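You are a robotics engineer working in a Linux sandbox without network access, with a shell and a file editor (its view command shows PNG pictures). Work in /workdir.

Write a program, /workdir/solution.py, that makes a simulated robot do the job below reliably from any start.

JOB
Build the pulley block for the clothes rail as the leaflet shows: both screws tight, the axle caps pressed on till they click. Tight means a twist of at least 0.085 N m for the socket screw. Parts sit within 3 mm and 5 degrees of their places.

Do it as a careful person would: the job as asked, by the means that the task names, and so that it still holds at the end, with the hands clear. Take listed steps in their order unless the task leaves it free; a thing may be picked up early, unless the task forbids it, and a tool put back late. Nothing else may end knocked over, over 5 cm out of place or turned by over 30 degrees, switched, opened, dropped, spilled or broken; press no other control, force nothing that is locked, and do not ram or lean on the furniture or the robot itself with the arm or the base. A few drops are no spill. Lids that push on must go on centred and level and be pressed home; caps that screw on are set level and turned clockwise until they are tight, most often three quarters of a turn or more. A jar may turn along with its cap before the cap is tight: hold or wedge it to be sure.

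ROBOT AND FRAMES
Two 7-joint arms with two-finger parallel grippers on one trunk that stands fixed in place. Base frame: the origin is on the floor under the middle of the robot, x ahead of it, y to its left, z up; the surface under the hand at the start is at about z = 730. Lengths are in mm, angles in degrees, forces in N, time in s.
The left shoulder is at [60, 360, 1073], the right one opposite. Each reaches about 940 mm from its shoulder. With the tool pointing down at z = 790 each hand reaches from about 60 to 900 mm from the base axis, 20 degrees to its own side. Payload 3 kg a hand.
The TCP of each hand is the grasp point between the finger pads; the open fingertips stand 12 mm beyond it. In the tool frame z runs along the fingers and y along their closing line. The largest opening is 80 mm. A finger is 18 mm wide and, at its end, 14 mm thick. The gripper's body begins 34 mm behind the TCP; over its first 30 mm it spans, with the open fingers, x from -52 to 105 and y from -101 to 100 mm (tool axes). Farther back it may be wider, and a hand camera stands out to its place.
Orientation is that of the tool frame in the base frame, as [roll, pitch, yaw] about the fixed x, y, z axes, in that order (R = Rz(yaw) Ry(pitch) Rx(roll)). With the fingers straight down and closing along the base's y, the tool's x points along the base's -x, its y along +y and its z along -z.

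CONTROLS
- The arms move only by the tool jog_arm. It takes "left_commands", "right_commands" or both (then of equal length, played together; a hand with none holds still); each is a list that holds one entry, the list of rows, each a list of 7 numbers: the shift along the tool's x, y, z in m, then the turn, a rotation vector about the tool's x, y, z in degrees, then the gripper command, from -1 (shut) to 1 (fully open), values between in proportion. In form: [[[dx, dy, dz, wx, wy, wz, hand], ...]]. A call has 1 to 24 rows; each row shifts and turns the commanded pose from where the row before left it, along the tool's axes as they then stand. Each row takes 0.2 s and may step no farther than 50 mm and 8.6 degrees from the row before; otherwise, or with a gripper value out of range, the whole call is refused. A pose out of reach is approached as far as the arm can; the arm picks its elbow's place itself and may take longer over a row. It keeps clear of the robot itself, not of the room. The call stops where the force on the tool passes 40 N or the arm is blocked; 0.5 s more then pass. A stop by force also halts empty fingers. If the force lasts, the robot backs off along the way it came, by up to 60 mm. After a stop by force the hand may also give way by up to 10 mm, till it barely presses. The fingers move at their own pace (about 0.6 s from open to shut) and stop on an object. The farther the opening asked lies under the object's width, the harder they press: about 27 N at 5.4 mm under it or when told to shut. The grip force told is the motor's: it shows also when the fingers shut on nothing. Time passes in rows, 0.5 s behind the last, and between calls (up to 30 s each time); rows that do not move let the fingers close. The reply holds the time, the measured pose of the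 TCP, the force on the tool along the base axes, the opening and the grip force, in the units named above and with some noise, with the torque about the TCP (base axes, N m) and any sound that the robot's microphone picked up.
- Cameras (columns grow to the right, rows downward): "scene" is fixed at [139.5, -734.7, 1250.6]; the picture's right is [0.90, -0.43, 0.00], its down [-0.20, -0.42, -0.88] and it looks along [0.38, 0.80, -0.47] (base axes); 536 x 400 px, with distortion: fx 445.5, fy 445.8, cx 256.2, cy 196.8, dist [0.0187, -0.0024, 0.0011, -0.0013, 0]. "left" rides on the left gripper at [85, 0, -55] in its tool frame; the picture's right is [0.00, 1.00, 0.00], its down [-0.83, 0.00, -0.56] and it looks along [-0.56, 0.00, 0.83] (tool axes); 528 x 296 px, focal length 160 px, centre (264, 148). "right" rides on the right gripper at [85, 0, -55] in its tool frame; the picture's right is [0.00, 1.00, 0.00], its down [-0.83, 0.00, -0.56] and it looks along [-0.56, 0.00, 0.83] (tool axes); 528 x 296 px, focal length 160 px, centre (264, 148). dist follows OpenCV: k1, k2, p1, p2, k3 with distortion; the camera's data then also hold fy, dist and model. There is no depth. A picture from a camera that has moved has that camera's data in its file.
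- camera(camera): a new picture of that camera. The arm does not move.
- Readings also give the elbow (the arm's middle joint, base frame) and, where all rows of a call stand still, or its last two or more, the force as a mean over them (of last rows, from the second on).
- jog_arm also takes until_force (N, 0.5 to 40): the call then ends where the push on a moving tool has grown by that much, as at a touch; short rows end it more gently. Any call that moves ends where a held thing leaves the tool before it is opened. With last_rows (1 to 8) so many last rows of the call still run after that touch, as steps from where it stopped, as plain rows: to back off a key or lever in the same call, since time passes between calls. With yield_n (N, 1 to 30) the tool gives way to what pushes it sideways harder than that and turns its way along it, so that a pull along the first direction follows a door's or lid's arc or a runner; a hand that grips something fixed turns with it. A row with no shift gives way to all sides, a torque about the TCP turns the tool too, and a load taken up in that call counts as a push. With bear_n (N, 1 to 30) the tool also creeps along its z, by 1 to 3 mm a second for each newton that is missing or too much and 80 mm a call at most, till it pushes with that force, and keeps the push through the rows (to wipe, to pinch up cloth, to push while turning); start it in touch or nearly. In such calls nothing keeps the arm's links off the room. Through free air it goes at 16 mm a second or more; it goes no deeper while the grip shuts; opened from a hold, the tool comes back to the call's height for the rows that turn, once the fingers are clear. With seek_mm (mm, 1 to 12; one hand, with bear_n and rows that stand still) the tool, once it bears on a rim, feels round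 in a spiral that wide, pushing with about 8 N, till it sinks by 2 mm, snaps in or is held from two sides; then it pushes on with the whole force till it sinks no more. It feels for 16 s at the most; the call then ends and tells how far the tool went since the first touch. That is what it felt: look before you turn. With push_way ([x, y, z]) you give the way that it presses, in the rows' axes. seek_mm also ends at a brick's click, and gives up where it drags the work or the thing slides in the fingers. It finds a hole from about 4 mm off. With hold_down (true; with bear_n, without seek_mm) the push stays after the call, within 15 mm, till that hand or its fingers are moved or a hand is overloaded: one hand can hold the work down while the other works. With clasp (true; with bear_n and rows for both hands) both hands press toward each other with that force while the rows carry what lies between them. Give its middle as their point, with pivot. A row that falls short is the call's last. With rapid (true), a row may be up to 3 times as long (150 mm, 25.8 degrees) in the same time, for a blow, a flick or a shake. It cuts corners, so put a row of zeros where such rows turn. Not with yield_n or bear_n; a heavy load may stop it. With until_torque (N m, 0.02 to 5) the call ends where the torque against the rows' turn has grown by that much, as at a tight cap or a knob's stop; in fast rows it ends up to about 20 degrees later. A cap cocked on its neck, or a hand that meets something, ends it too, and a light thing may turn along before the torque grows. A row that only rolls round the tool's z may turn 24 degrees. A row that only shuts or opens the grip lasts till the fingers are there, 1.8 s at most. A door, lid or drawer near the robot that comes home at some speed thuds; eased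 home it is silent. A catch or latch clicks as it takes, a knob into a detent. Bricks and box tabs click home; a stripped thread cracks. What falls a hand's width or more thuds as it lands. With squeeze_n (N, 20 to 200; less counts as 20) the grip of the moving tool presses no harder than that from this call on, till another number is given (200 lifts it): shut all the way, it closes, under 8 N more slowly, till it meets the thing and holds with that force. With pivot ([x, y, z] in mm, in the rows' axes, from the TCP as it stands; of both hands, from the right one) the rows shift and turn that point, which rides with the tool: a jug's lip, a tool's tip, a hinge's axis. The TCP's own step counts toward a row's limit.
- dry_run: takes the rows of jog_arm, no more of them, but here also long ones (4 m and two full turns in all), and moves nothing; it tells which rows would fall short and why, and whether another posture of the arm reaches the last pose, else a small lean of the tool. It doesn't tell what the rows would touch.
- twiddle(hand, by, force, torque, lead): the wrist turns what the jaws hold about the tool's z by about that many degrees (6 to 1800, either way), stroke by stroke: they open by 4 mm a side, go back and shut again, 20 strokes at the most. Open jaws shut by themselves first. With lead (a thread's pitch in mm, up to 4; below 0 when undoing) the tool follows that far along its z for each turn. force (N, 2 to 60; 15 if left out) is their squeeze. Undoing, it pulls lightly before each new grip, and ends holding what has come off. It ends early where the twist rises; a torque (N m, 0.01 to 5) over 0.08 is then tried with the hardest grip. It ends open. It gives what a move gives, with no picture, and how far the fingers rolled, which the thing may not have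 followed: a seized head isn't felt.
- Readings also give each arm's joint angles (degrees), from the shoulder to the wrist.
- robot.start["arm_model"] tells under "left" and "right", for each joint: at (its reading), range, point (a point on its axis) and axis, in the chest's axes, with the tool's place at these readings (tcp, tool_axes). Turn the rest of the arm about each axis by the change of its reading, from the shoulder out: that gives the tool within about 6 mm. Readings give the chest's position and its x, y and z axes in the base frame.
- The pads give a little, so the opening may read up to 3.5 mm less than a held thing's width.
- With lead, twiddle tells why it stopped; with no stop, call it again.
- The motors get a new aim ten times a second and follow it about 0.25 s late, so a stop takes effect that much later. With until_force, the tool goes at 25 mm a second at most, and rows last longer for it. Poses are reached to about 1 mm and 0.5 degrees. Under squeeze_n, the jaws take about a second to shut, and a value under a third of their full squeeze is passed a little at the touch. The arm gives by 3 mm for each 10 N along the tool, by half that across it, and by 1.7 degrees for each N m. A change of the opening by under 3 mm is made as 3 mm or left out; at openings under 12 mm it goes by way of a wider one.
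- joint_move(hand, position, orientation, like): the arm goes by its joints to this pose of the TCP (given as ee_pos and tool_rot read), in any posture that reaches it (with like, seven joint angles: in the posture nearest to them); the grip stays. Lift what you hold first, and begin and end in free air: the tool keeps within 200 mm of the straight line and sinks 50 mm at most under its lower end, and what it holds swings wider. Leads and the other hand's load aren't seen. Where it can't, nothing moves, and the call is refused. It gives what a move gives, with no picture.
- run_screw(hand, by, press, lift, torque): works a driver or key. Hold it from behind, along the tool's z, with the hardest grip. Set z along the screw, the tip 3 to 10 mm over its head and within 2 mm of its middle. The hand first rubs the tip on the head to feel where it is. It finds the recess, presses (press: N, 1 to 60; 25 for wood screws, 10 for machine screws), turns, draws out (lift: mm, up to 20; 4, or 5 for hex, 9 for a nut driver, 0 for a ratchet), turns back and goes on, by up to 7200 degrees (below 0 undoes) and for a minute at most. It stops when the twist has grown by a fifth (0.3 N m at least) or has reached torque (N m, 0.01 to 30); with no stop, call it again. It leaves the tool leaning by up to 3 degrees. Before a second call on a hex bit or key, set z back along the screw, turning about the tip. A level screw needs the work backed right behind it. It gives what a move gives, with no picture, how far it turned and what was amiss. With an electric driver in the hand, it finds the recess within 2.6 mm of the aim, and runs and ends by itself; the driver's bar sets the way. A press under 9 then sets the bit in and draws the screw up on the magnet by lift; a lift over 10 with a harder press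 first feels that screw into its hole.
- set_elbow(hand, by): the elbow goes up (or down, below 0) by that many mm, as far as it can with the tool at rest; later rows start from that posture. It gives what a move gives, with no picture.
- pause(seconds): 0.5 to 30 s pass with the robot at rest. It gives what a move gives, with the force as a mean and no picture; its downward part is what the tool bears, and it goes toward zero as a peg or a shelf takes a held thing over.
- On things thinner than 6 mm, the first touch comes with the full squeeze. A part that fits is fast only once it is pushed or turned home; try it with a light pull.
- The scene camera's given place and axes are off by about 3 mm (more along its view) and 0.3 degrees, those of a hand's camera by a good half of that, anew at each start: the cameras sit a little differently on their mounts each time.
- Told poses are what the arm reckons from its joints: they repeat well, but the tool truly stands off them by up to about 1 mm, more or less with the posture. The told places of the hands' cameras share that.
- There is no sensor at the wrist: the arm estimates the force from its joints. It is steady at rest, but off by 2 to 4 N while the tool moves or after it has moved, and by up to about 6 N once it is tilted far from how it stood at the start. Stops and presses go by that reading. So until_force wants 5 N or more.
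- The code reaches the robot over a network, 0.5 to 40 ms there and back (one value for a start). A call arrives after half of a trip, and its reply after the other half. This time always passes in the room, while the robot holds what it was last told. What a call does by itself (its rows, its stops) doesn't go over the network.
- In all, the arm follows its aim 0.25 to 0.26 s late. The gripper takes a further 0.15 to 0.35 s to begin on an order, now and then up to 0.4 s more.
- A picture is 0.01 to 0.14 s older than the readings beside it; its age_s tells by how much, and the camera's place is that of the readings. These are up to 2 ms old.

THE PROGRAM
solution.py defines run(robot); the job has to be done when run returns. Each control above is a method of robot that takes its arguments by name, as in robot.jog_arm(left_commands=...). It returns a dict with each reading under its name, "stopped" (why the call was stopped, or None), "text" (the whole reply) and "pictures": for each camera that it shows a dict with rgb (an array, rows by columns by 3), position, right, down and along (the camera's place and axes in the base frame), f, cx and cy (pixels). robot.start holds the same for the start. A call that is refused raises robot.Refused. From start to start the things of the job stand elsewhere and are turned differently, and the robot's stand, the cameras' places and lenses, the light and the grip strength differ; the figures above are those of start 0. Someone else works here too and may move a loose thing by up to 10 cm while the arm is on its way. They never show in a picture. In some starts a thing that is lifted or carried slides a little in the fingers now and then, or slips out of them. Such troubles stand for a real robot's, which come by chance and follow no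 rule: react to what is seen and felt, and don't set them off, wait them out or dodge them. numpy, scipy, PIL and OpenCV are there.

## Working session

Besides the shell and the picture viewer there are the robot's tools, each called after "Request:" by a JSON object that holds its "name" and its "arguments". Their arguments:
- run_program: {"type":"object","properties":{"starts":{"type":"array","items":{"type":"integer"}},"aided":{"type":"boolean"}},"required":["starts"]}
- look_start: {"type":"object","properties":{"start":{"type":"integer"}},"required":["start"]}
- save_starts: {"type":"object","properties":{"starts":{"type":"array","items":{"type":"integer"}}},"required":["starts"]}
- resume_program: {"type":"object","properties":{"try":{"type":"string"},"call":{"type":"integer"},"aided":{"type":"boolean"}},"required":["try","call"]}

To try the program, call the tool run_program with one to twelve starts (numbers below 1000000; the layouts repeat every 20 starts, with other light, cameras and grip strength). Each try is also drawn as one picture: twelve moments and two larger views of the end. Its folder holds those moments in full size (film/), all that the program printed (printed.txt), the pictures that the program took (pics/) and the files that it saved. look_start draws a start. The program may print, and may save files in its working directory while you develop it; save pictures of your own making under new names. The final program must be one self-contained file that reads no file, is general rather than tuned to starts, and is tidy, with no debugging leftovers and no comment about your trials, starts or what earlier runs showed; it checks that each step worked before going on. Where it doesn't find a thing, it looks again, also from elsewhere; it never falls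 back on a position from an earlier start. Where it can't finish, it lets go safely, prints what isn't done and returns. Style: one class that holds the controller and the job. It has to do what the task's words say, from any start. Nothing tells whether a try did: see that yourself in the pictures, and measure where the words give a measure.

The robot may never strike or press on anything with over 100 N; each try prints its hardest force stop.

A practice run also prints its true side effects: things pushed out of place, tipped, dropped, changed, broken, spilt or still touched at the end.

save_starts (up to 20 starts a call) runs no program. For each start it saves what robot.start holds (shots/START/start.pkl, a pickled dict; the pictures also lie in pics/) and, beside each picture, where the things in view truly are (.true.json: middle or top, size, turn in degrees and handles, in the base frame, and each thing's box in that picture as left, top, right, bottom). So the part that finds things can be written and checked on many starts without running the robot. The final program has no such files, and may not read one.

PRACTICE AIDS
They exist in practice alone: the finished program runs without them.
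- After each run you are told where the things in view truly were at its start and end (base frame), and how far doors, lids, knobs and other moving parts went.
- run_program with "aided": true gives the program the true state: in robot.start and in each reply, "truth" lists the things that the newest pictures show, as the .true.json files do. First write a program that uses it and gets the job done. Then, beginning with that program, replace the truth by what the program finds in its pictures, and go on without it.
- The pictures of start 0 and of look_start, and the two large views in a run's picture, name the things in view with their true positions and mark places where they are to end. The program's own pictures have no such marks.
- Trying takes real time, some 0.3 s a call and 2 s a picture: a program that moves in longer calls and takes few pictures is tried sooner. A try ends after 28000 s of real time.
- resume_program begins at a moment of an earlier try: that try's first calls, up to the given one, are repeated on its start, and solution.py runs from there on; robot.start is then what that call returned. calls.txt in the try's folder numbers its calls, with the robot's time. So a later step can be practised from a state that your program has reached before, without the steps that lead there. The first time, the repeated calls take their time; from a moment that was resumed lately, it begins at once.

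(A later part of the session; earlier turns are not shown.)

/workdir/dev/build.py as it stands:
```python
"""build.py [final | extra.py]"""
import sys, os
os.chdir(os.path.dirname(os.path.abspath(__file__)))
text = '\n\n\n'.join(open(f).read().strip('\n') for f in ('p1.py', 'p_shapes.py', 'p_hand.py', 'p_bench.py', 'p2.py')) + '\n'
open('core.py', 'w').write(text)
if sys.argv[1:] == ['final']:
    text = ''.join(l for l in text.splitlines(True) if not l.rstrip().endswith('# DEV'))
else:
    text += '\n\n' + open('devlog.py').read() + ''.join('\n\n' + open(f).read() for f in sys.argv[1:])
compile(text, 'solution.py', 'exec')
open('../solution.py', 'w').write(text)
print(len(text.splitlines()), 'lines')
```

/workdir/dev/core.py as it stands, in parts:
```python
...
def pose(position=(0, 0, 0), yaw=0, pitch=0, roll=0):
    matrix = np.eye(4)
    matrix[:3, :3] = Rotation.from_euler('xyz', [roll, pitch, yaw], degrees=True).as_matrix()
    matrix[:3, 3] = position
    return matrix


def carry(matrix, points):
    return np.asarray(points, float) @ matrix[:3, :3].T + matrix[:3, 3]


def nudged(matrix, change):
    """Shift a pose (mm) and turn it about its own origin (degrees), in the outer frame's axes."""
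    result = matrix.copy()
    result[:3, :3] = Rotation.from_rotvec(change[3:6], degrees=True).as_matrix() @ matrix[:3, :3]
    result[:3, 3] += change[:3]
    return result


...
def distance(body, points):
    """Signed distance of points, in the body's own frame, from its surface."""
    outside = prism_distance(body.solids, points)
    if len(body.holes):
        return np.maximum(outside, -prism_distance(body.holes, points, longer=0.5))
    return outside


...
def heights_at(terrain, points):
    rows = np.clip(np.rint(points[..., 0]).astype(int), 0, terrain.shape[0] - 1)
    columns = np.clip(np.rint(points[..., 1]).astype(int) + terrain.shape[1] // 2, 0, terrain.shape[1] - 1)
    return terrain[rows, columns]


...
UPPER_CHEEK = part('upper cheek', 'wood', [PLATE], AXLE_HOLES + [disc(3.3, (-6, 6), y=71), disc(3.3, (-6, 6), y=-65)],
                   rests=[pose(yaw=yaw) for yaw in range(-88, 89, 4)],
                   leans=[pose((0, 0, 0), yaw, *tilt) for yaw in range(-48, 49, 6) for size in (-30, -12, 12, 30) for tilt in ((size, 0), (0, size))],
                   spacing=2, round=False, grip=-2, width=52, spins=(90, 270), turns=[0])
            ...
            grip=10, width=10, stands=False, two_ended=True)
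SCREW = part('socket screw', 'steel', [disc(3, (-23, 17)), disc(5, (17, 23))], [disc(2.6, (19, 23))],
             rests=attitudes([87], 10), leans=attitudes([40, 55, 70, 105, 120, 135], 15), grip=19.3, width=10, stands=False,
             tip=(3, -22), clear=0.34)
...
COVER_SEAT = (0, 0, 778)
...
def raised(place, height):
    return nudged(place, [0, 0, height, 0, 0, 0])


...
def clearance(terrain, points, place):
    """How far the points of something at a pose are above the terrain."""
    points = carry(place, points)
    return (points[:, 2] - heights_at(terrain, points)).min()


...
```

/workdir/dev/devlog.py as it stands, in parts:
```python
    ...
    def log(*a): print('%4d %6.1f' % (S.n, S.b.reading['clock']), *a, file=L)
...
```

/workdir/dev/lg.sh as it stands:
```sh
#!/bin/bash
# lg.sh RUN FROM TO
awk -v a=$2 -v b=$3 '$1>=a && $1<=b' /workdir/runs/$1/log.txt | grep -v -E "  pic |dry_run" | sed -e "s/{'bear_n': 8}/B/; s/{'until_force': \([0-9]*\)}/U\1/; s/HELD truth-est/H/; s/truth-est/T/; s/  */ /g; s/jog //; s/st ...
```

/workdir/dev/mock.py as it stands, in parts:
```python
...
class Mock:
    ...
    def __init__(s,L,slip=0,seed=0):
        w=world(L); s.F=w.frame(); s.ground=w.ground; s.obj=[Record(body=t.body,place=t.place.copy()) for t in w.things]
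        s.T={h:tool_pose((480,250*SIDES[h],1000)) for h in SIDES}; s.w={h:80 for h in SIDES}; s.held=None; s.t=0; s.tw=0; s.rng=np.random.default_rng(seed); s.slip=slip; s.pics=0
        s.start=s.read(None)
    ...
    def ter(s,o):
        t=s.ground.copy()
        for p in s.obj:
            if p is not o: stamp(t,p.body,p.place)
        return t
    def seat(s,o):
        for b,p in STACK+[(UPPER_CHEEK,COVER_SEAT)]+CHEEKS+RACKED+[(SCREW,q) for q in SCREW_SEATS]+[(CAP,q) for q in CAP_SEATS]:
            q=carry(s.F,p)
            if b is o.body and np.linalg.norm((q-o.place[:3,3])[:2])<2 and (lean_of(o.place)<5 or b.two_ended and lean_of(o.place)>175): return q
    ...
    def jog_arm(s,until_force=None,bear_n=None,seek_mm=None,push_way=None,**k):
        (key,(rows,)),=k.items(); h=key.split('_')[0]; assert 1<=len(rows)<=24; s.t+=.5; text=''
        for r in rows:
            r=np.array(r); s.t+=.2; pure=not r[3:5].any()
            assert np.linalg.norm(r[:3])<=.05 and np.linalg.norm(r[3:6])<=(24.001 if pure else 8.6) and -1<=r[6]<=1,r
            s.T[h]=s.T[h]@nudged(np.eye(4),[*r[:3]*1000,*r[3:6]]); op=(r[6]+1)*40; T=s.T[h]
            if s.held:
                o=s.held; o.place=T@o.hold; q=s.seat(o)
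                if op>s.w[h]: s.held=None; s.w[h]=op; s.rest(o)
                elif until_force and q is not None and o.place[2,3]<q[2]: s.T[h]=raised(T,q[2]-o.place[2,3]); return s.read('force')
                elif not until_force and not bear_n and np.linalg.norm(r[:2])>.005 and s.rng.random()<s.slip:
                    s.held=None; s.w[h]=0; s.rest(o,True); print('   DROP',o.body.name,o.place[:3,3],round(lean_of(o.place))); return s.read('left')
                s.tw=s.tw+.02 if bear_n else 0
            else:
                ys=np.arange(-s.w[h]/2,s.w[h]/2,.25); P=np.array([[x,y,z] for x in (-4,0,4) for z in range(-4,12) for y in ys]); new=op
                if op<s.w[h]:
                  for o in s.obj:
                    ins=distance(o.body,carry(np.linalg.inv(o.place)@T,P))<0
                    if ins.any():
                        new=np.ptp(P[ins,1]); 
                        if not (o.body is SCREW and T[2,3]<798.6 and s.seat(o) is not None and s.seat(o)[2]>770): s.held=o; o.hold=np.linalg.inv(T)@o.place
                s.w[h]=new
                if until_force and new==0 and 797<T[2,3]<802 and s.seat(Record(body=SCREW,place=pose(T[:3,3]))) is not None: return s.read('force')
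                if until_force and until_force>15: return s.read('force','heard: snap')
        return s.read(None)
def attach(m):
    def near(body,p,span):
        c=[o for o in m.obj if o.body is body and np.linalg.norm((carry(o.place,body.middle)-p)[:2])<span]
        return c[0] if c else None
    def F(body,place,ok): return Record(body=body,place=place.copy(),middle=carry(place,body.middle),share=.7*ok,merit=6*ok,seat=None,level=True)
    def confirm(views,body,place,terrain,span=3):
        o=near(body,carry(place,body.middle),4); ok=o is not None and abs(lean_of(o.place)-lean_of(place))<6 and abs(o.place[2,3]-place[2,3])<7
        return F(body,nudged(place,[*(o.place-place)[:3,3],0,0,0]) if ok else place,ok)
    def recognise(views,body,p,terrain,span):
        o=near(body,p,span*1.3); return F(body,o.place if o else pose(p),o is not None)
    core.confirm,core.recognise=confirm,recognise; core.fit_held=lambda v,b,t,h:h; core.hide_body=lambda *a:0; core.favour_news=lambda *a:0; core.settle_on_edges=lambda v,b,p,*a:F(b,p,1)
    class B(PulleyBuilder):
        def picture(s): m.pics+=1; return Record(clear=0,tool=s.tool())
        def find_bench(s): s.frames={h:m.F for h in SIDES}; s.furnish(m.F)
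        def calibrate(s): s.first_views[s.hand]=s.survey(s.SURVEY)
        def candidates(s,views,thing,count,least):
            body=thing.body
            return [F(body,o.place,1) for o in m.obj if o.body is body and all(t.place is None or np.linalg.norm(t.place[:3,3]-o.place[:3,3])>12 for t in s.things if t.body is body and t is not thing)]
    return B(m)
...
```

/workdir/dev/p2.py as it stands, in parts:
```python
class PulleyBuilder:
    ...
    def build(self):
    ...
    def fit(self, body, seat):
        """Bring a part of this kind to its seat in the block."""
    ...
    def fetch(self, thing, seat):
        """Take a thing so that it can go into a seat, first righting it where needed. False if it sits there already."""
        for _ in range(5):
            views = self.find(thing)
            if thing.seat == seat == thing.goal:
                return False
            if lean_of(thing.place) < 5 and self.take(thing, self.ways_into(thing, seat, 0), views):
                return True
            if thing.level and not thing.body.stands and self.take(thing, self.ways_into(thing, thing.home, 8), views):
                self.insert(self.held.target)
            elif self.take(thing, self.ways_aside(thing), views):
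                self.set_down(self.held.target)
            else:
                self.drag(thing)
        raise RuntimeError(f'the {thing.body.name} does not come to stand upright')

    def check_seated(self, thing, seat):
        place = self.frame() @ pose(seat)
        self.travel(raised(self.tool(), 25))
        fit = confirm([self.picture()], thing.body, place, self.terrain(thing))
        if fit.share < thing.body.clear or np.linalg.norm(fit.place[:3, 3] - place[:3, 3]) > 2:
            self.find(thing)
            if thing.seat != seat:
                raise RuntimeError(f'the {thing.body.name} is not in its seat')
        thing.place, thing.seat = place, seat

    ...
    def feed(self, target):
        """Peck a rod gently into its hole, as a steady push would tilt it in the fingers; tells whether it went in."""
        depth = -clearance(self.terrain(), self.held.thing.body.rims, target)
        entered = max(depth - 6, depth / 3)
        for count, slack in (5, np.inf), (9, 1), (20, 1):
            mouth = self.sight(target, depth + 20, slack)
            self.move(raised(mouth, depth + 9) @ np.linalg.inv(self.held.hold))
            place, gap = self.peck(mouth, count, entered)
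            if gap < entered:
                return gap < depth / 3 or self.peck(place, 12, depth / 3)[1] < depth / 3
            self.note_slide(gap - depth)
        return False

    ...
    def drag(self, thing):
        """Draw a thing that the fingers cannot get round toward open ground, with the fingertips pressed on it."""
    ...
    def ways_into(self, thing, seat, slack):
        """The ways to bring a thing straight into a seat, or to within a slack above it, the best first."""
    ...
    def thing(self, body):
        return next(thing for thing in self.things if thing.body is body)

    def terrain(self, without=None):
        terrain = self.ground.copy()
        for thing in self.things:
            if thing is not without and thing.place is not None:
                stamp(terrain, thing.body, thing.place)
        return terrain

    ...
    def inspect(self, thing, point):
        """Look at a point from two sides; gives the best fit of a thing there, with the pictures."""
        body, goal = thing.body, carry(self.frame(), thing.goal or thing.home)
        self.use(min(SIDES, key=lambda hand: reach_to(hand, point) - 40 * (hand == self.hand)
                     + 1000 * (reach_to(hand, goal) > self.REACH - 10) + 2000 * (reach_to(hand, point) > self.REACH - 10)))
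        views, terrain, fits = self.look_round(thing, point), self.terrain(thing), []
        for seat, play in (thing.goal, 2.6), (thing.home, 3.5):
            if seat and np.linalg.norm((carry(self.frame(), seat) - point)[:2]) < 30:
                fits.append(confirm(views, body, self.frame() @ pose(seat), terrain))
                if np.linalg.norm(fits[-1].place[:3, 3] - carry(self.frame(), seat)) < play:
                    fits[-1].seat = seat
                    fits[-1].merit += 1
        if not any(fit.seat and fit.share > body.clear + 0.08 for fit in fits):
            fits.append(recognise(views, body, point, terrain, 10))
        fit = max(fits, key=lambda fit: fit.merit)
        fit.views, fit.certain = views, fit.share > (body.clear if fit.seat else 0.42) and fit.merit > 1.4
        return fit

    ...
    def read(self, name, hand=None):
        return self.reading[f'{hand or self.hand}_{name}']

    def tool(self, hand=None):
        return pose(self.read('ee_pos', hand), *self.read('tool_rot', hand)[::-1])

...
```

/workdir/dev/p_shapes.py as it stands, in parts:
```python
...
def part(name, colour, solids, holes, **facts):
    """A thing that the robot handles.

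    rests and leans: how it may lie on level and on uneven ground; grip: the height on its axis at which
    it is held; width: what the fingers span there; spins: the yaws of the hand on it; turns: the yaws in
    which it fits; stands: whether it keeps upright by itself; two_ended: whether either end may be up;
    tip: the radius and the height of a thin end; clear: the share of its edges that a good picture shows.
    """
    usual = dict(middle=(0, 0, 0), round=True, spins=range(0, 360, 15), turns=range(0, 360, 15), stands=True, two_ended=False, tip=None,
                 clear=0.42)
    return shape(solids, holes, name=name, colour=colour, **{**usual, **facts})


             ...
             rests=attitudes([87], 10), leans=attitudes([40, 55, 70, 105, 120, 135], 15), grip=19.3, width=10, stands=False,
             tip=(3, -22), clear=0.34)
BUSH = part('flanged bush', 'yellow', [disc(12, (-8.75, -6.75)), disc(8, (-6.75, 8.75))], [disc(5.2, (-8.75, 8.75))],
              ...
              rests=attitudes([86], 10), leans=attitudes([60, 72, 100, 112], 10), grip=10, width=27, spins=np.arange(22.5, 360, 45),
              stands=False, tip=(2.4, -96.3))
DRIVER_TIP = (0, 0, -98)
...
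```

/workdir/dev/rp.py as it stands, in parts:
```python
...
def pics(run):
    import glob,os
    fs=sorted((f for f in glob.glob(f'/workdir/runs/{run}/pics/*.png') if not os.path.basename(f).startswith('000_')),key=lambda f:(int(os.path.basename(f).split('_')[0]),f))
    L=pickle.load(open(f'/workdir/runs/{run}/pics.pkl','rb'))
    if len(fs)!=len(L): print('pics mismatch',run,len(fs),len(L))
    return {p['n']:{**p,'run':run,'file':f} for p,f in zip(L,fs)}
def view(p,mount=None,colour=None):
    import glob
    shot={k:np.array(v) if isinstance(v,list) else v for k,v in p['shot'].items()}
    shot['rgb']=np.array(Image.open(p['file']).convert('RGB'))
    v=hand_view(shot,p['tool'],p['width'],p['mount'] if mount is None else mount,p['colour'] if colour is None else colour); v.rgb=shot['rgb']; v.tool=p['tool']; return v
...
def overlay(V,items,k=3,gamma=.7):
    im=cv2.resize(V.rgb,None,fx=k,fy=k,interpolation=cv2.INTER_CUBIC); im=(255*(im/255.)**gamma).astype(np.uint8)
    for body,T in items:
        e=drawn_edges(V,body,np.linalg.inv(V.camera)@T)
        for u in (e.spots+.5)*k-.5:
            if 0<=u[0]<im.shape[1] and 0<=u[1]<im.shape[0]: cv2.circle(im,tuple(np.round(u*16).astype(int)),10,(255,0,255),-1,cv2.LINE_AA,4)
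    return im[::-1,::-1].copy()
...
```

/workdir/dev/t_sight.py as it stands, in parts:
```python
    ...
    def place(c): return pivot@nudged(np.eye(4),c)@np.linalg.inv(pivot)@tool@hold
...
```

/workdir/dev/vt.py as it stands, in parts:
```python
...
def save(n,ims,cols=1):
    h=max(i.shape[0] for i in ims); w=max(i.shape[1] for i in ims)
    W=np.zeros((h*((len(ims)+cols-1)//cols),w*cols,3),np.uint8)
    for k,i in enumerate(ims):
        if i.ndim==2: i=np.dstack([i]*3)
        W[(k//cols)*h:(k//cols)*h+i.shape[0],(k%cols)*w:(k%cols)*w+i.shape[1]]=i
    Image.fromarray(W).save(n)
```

```bash
cd /workdir; dev/lg.sh 018_start100 8 40 170 | sed -e 's/socket screw//' | grep -v -E "FIND|SIGHT"; cd dev; python3 - <<'E'
from rp import *
import vt
P=pics('018_start100'); ims=[]
for n in (13,37,68,86,117):
    p=P[n]; V=view(p)
    im=overlay(V,[(SCREW,p['tool']@p['held'][1]),(UPPER_CHEEK,p['frame']@pose(COVER_SEAT))],3)
    ims.append(im[150:750,500:1080].copy())
    print(n,[(t['name'],t['centre'],t['yaw'],t['tilt']) for t in p['truth'] if 'cheek' in t['name']])
vt.save('/tmp/a.png',ims,3)
E
```

```text
 8 326.9 r 1 [444.5 -163.2 815.4] [74.6 -10.1 -0. ] F [-0.4, -1.6, -0.5] w 23.5 
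 9 328.6 r 6 U7 [443.7 -162.8 794.5] [74.6 -10.1 -0. ] F [-1.5, -1.2, -1.5] w 23.5 
 10 329.7 r 2 [443.7 -162.8 794.5] [75.1 -10.1 0. ] F [-2.1, -2.2, -1.7] w 8.8 
 10 329.7 ways 95 ('cost 11', ([74.9, -10. , -0. ]), ([74.9, -10. , -0. ]), 'lean 0')
 10 329.7 INSERT right 
 11 330.4 r 1 [444.1 -162.6 822.4] [75.1 -10.1 0.1] F [0.4, -1.0, -1.7] w 8.8 H [0.3 -1.2 0.1] tilt 3 yaw -90 
 12 333.6 r 13 [475. 71.7 852.3] [75.1 -10.1 0. ] F [-2.5, -0.8, -2.4] w 8.8 H [0.3 -0.5 0.2] tilt 3 yaw -90 
 13 333.6 tip  [0.2 -0.6] 0.30 slack inf lean 0.0 T [0.3 -0.5 0.2] tilt 3 yaw -90
 13 333.6 host [-0. -0. 0.3]
 14 334.5 r 1 [474.1 71.6 842. ] [75.1 -10.1 0. ] F [-1.3, -0.1, -1.7] w 8.8 H [0.2 -0.4 -0.5] tilt 3 yaw -90 
 15 335.2 r 1 [474.1 71.5 842.1] [75.1 -10.1 0. ] F [-1.3, -0.1, -1.8] w 8.8 H [0.2 -0.3 0.4] tilt 3 yaw -90 
 16 335.9 r 1 [474.7 72.2 842.2] [75.1 -10.1 0.1] F [-1.1, -0.6, -1.8] w 8.8 H [0.7 -1. 0.3] tilt 3 yaw -90 
 17 341.3 r 24 U5 [474.5 72. 818.1] [75.1 -10.1 0. ] F [-0.5, -0.5, -0.1] w 8.8 H [0.8 -0.8 -0.6] tilt 3 yaw -90 
 18 346.3 r 23 U5 [475.2 71.4 798.1] [75.1 -10.1 0.1] F [-0.8, -0.3, 0.6] w 8.8 H [-0.8 -0.2 -0.6] tilt 0 yaw -89 STOP
 19 347.4 r 2 [475.1 71.4 798. ] [75.1 -10.1 0.1] F [-1.0, -0.3, -0.2] w 18.9 
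 19 347.4 CHECK_SEATED right  (0, 71, 772.5)
 20 348.2 r 1 [474.8 71.1 822.6] [75.1 -10.1 0.1] F [-0.2, 0.3, -0.3] w 18.9 
 21 349.3 r 3 [474.5 71.5 822.6] [75.1 -10.1 0.1] F [-0.2, 0.4, -0.3] w 18.9 
 22 349.3 confirm 1  [473.1 69.3 772.5] moved [-1.3 -1.5 0. ] share 0.36 merit 0.5 T [0.9 0.7 -0.5] tilt 0 yaw -89
 23 350.1 r 1 [474.1 71.5 832. ] [75.1 -10.1 0.1] F [-0.9, 0.2, -1.8] w 18.9 
 24 354.6 r 20 [329.5 -450.1 1000.4] [0. -0.1 -0.2] F [1.0, 0.3, 0.2] w 18.9 
 25 358.6 l 17 [509.4 67.2 825.3] [-4.8 0.2 0.2] F [-0.7, 0.1, -1.2] w 39.8 
 27 361.6 l 12 [480.8 35.9 826. ] [-80. 0.2 0.1] F [-0.8, -1.0, -1.3] w 39.8 
 28 361.6 confirm 2  [475.2 69.8 772.3] moved [-0.6 -0.8 -0.2] share 0.63 merit 4.8 T [-1.2 0.2 -0.3] tilt 0 yaw -89
 28 361.6 TAKE left  
 30 363.5 l 4 [474.6 70.2 816.9] [-90. -0. -0.] F [0.3, 0.4, -0.9] w 23.8 
 31 363.5 confirm 1  [475.4 70. 772.2] moved [0.2 0.3 -0.1] share 0.80 merit 4.8 T [-1.4 -0. -0.2] tilt 0 yaw -89
 32 364.2 l 1 [475.5 70. 817.2] [-89.9 -0. -0. ] F [0.0, 1.0, -0.6] w 23.8 
 33 365.8 l 5 U7 [475.9 70. 798. ] [-90. -0. -0.] F [-0.1, 0.2, -0.7] w 23.8 
 34 367.1 l 2 [475.7 70. 798. ] [-90. -0. -0.] F [-1.3, 0.3, -0.4] w 8.8 
 34 367.1 ways 774 ('cost 3', ([-90., -0., 0.]), ([-90., -0., 0.]), 'lean 0')
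 34 367.1 INSERT left 
 35 368.0 l 2 [476.4 70.8 843.8] [-89.9 -0. -0. ] F [-0.5, -0.4, -1.5] w 8.8 H [0.6 4.7 0.7] tilt 16 yaw -89 
 36 371.0 l 12 [445.5 -164.6 830.4] [-90. -0. -0.] F [-0.5, -0.2, -1.4] w 8.8 H [0.5 4.1 0.1] tilt 16 yaw -90 
 37 371.0 tip  [9.8 0.8] 0.32 slack inf lean 1.1 T [0.1 4.1 0.1] tilt 16 yaw -90
 37 371.0 host [0. 0. 0.]
 38 371.8 l 1 [445.9 -164.7 820. ] [-90. 0.2 -1. ] F [-0.5, -1.0, -0.8] w 8.8 H [0.2 4.1 0.5] tilt 16 yaw -90 
 39 372.5 l 1 [446.1 -164.5 819.9] [-90. 0.2 -1. ] F [-0.5, -0.8, -0.9] w 8.8 H [-0. 3.9 0.6] tilt 16 yaw -90 
 40 375.2 l 24 U5 [446.1 -165.4 813.5] [-90. 0.2 -1. ] F [-0.6, -0.8, 0.4] w 8.8 H [-0. 4.8 1. ] tilt 17 yaw -90 STOP
13 [('upper cheek', [476.0, 2.0, 778.0], -90.0, 0), ('lower cheek', [476.0, 1.0, 748.0], -90.0, 0)]
37 [('upper cheek', [476.0, 15.0, 782.0], -90.0, 2), ('lower cheek', [475.0, 17.0, 752.0], -90.0, 2)]
68 [('upper cheek', [476.0, 15.0, 782.0], -90.0, 2), ('lower cheek', [475.0, 17.0, 752.0], -90.0, 2)]
86 [('upper cheek', [476.0, 15.0, 782.0], -90.0, 2), ('lower cheek', [475.0, 17.0, 752.0], -90.0, 2)]
117 [('upper cheek', [476.0, 15.0, 782.0], -89.0, 2), ('lower cheek', [475.0, 17.0, 752.0], -90.0, 2)]
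```

View /tmp/a.png

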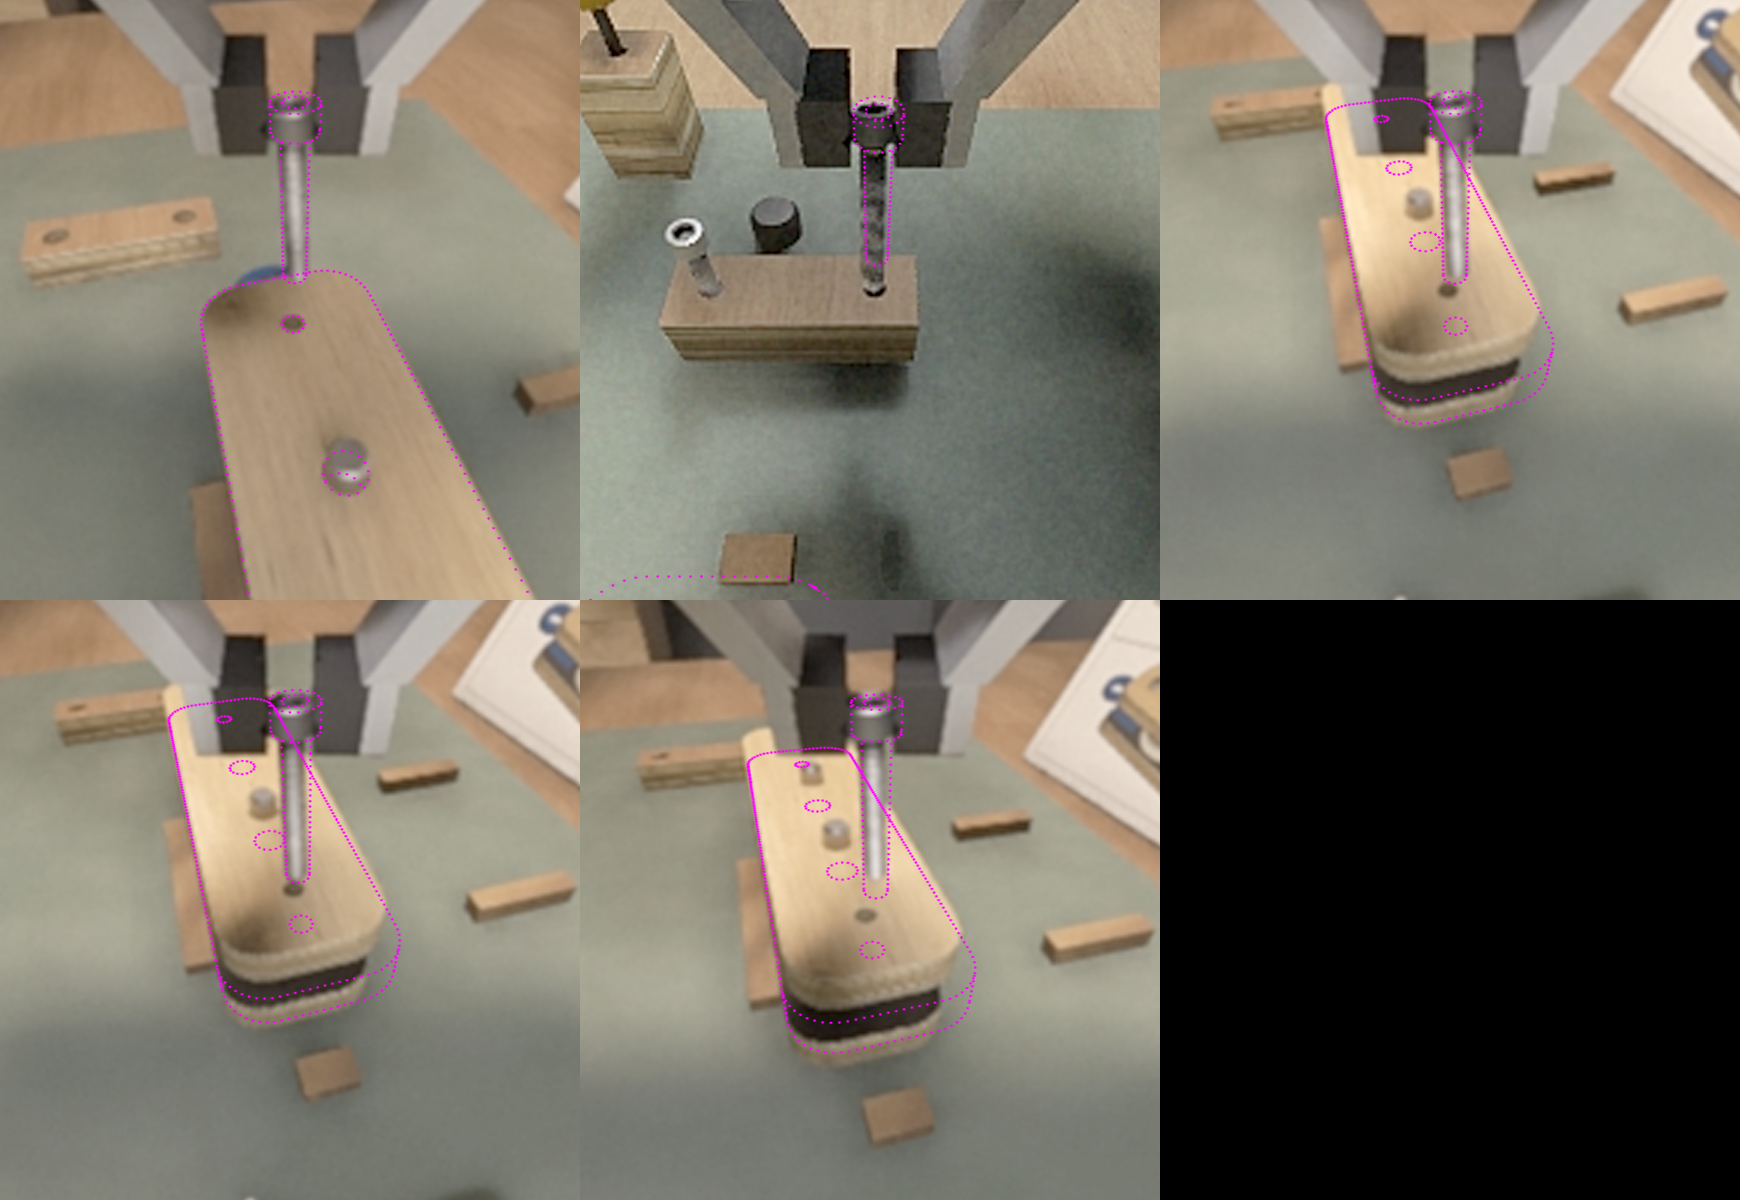

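```bash
cd /workdir/dev; cat > ed.py <<'E'
def sub(path, old, new):
    s=open(path).read(); assert s.count(old)==1,(path,old,s.count(old)); open(path,'w').write(s.replace(old,new))
def between(path,a,b,new):
    s=open(path).read(); i=s.index(a); j=s.index(b,i); open(path,'w').write(s[:i]+new+s[j:])
E
python3 - <<'E'
from ed import *
sub('p2.py',"self.ways_into(thing, seat, 0)","self.ways_into(thing, seat, 0 if thing.body.stands else 2.5)")
sub('p2.py',"np.linalg.norm(fit.place[:3, 3] - place[:3, 3]) > 2:","np.linalg.norm(fit.place[:3, 3] - place[:3, 3]) > thing.body.play:")
sub('p2.py',"(thing.goal, 2.6)","(thing.goal, body.play)")
sub('p_shapes.py',"clear=0.42)","clear=0.42, play=2.5)")
sub('p_shapes.py',"clear=0.34)","clear=0.33, play=4.5)")
sub('p_shapes.py',"tip=(2.4, -96.3))","tip=(2.4, -96.3), play=4.5)")
sub('p_shapes.py',"that a good picture shows.","that a good picture shows;\n    play: how far from its seat it may seem to be.")
sub('p2.py',"(5, np.inf), (9, 1), (20, 1)","(4, np.inf), (9, 1), (20, 1)")
sub('mock.py',"core.fit_held=lambda v,b,t,h:h;","core.fit_held=core.fit_tip=lambda v,b,t,h,*a:h;")
sub('mock.py',"                s.w[h]=new\n","""                if new==0 and until_force==15 and s.drag is not None: s.drag.place=nudged(s.drag.place,[*(T[:3,:3]@r[:3]*1000)[:2],0,0,0,0]); s.drag.place=raised(s.drag.place,-clearance(s.ter(s.drag),s.drag.body.rims,s.drag.place))
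                elif new==0 and until_force==6:
                  P=carry(T,[[x,y,12] for x in range(-9,10) for y in range(-14,15)])
                  for o in s.obj:
                    if (distance(o.body,carry(np.linalg.inv(o.place),P))<0).any(): s.drag=o; print('   touch',o.body.name); s.w[h]=0; return s.read('force')
                s.w[h]=new
""")
sub('mock.py',"s.held=None; s.t=0;","s.held=s.drag=None; s.t=0;")
E
cat > x_drill.py <<'E'
LIMIT = 1300
DROPS = 2
POOL = ['axle', 'flanged bush', 'large sheave', 'small sheave', 'hanging eye', 'spacer', 'upper cheek', 'socket screw', 'hex screwdriver', 'axle cap', 'socket screw', 'axle']
def MAIN(b):
    rng = np.random.default_rng(int(b.robot.start['pictures']['scene']['rgb'].sum()))
    plan = list(rng.choice(POOL, DROPS, replace=False)); b.log('DRILL', plan); print('drill', *plan)
    jog = b.jog
    def drop(rows, **options):
        name = b.held and b.held.thing.body.name
        if name in plan and not options and len(rows) > 2 and np.abs(np.array(rows)[:, :2]).sum() > 40 and rng.random() < 0.8:
            plan.remove(name); k = int(rng.integers(0, min(len(rows), 21))); held = b.held
            b.log('DROP', name, k, len(rows))
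            rows = [list(r) for r in rows[:k + 3]]
            for r in rows[k:]: r[6] = min(80, held.width + 16)
            b.held = None; jog(rows); jog([[0] * 6 + [min(80, held.width + 16)]]); 
            jog([[0] * 7] * 2) if name not in ('hex screwdriver',) else None
            b.held = held; b.reading = {**b.reading, b.hand + '_width': 0}
            held, b.held = b.held, None
            held.thing.near = carry(b.tool() @ held.hold, held.thing.body.middle)
            held.thing.near[2] = heights_at(b.terrain(), held.thing.near) + 8
            raise RuntimeError(f'DRILL the {name} slipped')
        return jog(rows, **options)
    b.jog = drop
    b.build()
E
python3 build.py x_drill.py; (timeout 500 python3 mock.py 0.03 1 2 > /tmp/m1 2>&1 &  timeout 500 python3 mock.py 0.03 3 4 > /tmp/m2 2>&1; wait); cut -c1-150 /tmp/m1 /tmp/m2
```

```text
1404 lines
== 1
   DROP axle [428.2  92.5 746.9] 90
Trying to fit the axle: the axle slipped from the fingers
   DROP large sheave [478.3  12.2 816.9] 90
Trying to fit the large sheave: the large sheave slipped from the fingers
   DROP large sheave [400.7  -4.4 767. ] 90
Trying to fit the large sheave: the large sheave slipped from the fingers
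   DROP small sheave [514.4 290.  762. ] 90
Trying to fit the small sheave: the small sheave slipped from the fingers
   touch socket screw
Trying to run a screw in: the head is not down yet
   touch socket screw
Trying to run a screw in: the head is not down yet
   touch socket screw
Trying to run a screw in: the head is not down yet
   touch socket screw
Trying to run a screw in: the head is not down yet
   touch socket screw
Trying to run a screw in: the head is not down yet
   touch socket screw
Trying to run a screw in: the head is not down yet
   touch socket screw
Trying to run a screw in: the head is not down yet
   touch socket screw
Trying to run a screw in: the head is not down yet
   touch socket screw
Trying to run a screw in: the head is not down yet
   touch socket screw
Trying to run a screw in: the head is not down yet
Not done: run a screw in; insert a screw; run a screw in; tighten a screw; tighten a screw; put the screwdriver back; set an axle cap on; press an axl
   robot 1008s pics 91 cpu 24
== 2
   DROP hanging eye [385.2 -86.4 757. ] 90
Trying to fit the hanging eye: the hanging eye slipped from the fingers
   DROP hanging eye [ 358.8 -124.5  757. ] 90
Trying to fit the hanging eye: the hanging eye slipped from the fingers
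   DROP hanging eye [459.4   2.3 786. ] 90
Trying to fit the hanging eye: the hanging eye slipped from the fingers
   DROP spacer [ 481.  -127.2  763.8] 90
Trying to fit the spacer: the spacer slipped from the fingers
   touch spacer
   touch socket screw
Trying to run a screw in: the head is not down yet
   touch socket screw
Trying to run a screw in: the head is not down yet
   touch socket screw
Trying to run a screw in: the head is not down yet
   touch socket screw
Trying to run a screw in: the head is not down yet
   touch socket screw
Trying to run a screw in: the head is not down yet
   touch socket screw
Trying to run a screw in: the head is not down yet
   touch socket screw
Trying to run a screw in: the head is not down yet
   touch socket screw
Trying to run a screw in: the head is not down yet
   touch socket screw
Trying to run a screw in: the head is not down yet
   touch socket screw
Trying to run a screw in: the head is not down yet
Not done: run a screw in; insert a screw; run a screw in; tighten a screw; tighten a screw; put the screwdriver back; set an axle cap on; press an axl
   robot 1004s pics 92 cpu 22
== 3
   DROP flanged bush [392.  144.9 752. ] 104
Trying to fit the flanged bush: the flanged bush slipped from the fingers
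   touch socket screw
Trying to run a screw in: the head is not down yet
   touch socket screw
Trying to run a screw in: the head is not down yet
   touch socket screw
Trying to run a screw in: the head is not down yet
   touch socket screw
Trying to run a screw in: the head is not down yet
   touch socket screw
Trying to run a screw in: the head is not down yet
   touch socket screw
Trying to run a screw in: the head is not down yet
   touch socket screw
Trying to run a screw in: the head is not down yet
   touch socket screw
Trying to run a screw in: the head is not down yet
   touch socket screw
Trying to run a screw in: the head is not down yet
   touch socket screw
Trying to run a screw in: the head is not down yet
Not done: run a screw in; insert a screw; run a screw in; tighten a screw; tighten a screw; put the screwdriver back; set an axle cap on; press an axl
   robot 843s pics 62 cpu 17
== 4
   touch socket screw
Trying to run a screw in: the head is not down yet
   touch socket screw
Trying to run a screw in: the head is not down yet
   touch socket screw
Trying to run a screw in: the head is not down yet
   touch socket screw
Trying to run a screw in: the head is not down yet
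   touch socket screw
Trying to run a screw in: the head is not down yet
   touch socket screw
Trying to run a screw in: the head is not down yet
   touch socket screw
Trying to run a screw in: the head is not down yet
   touch socket screw
Trying to run a screw in: the head is not down yet
   touch socket screw
Trying to run a screw in: the head is not down yet
   touch socket screw
Trying to run a screw in: the head is not down yet
Not done: run a screw in; insert a screw; run a screw in; tighten a screw; tighten a screw; put the screwdriver back; set an axle cap on; press an axl
   robot 853s pics 59 cpu 16
```

```bash
cd /workdir/dev; python3 - <<'E'
from ed import *
between('x_drill.py',"            jog([[0] * 7] * 2) if name","            held.thing.near = carry","            b.opening[b.hand] = min(80, held.width + 16)\n")
sub('mock.py',"                  for o in s.obj:\n                    if (dist","                  for o in s.obj:\n                    if s.seat(o) is None and (dist")
E
python3 build.py x_drill.py
```

```text
1402 lines
```

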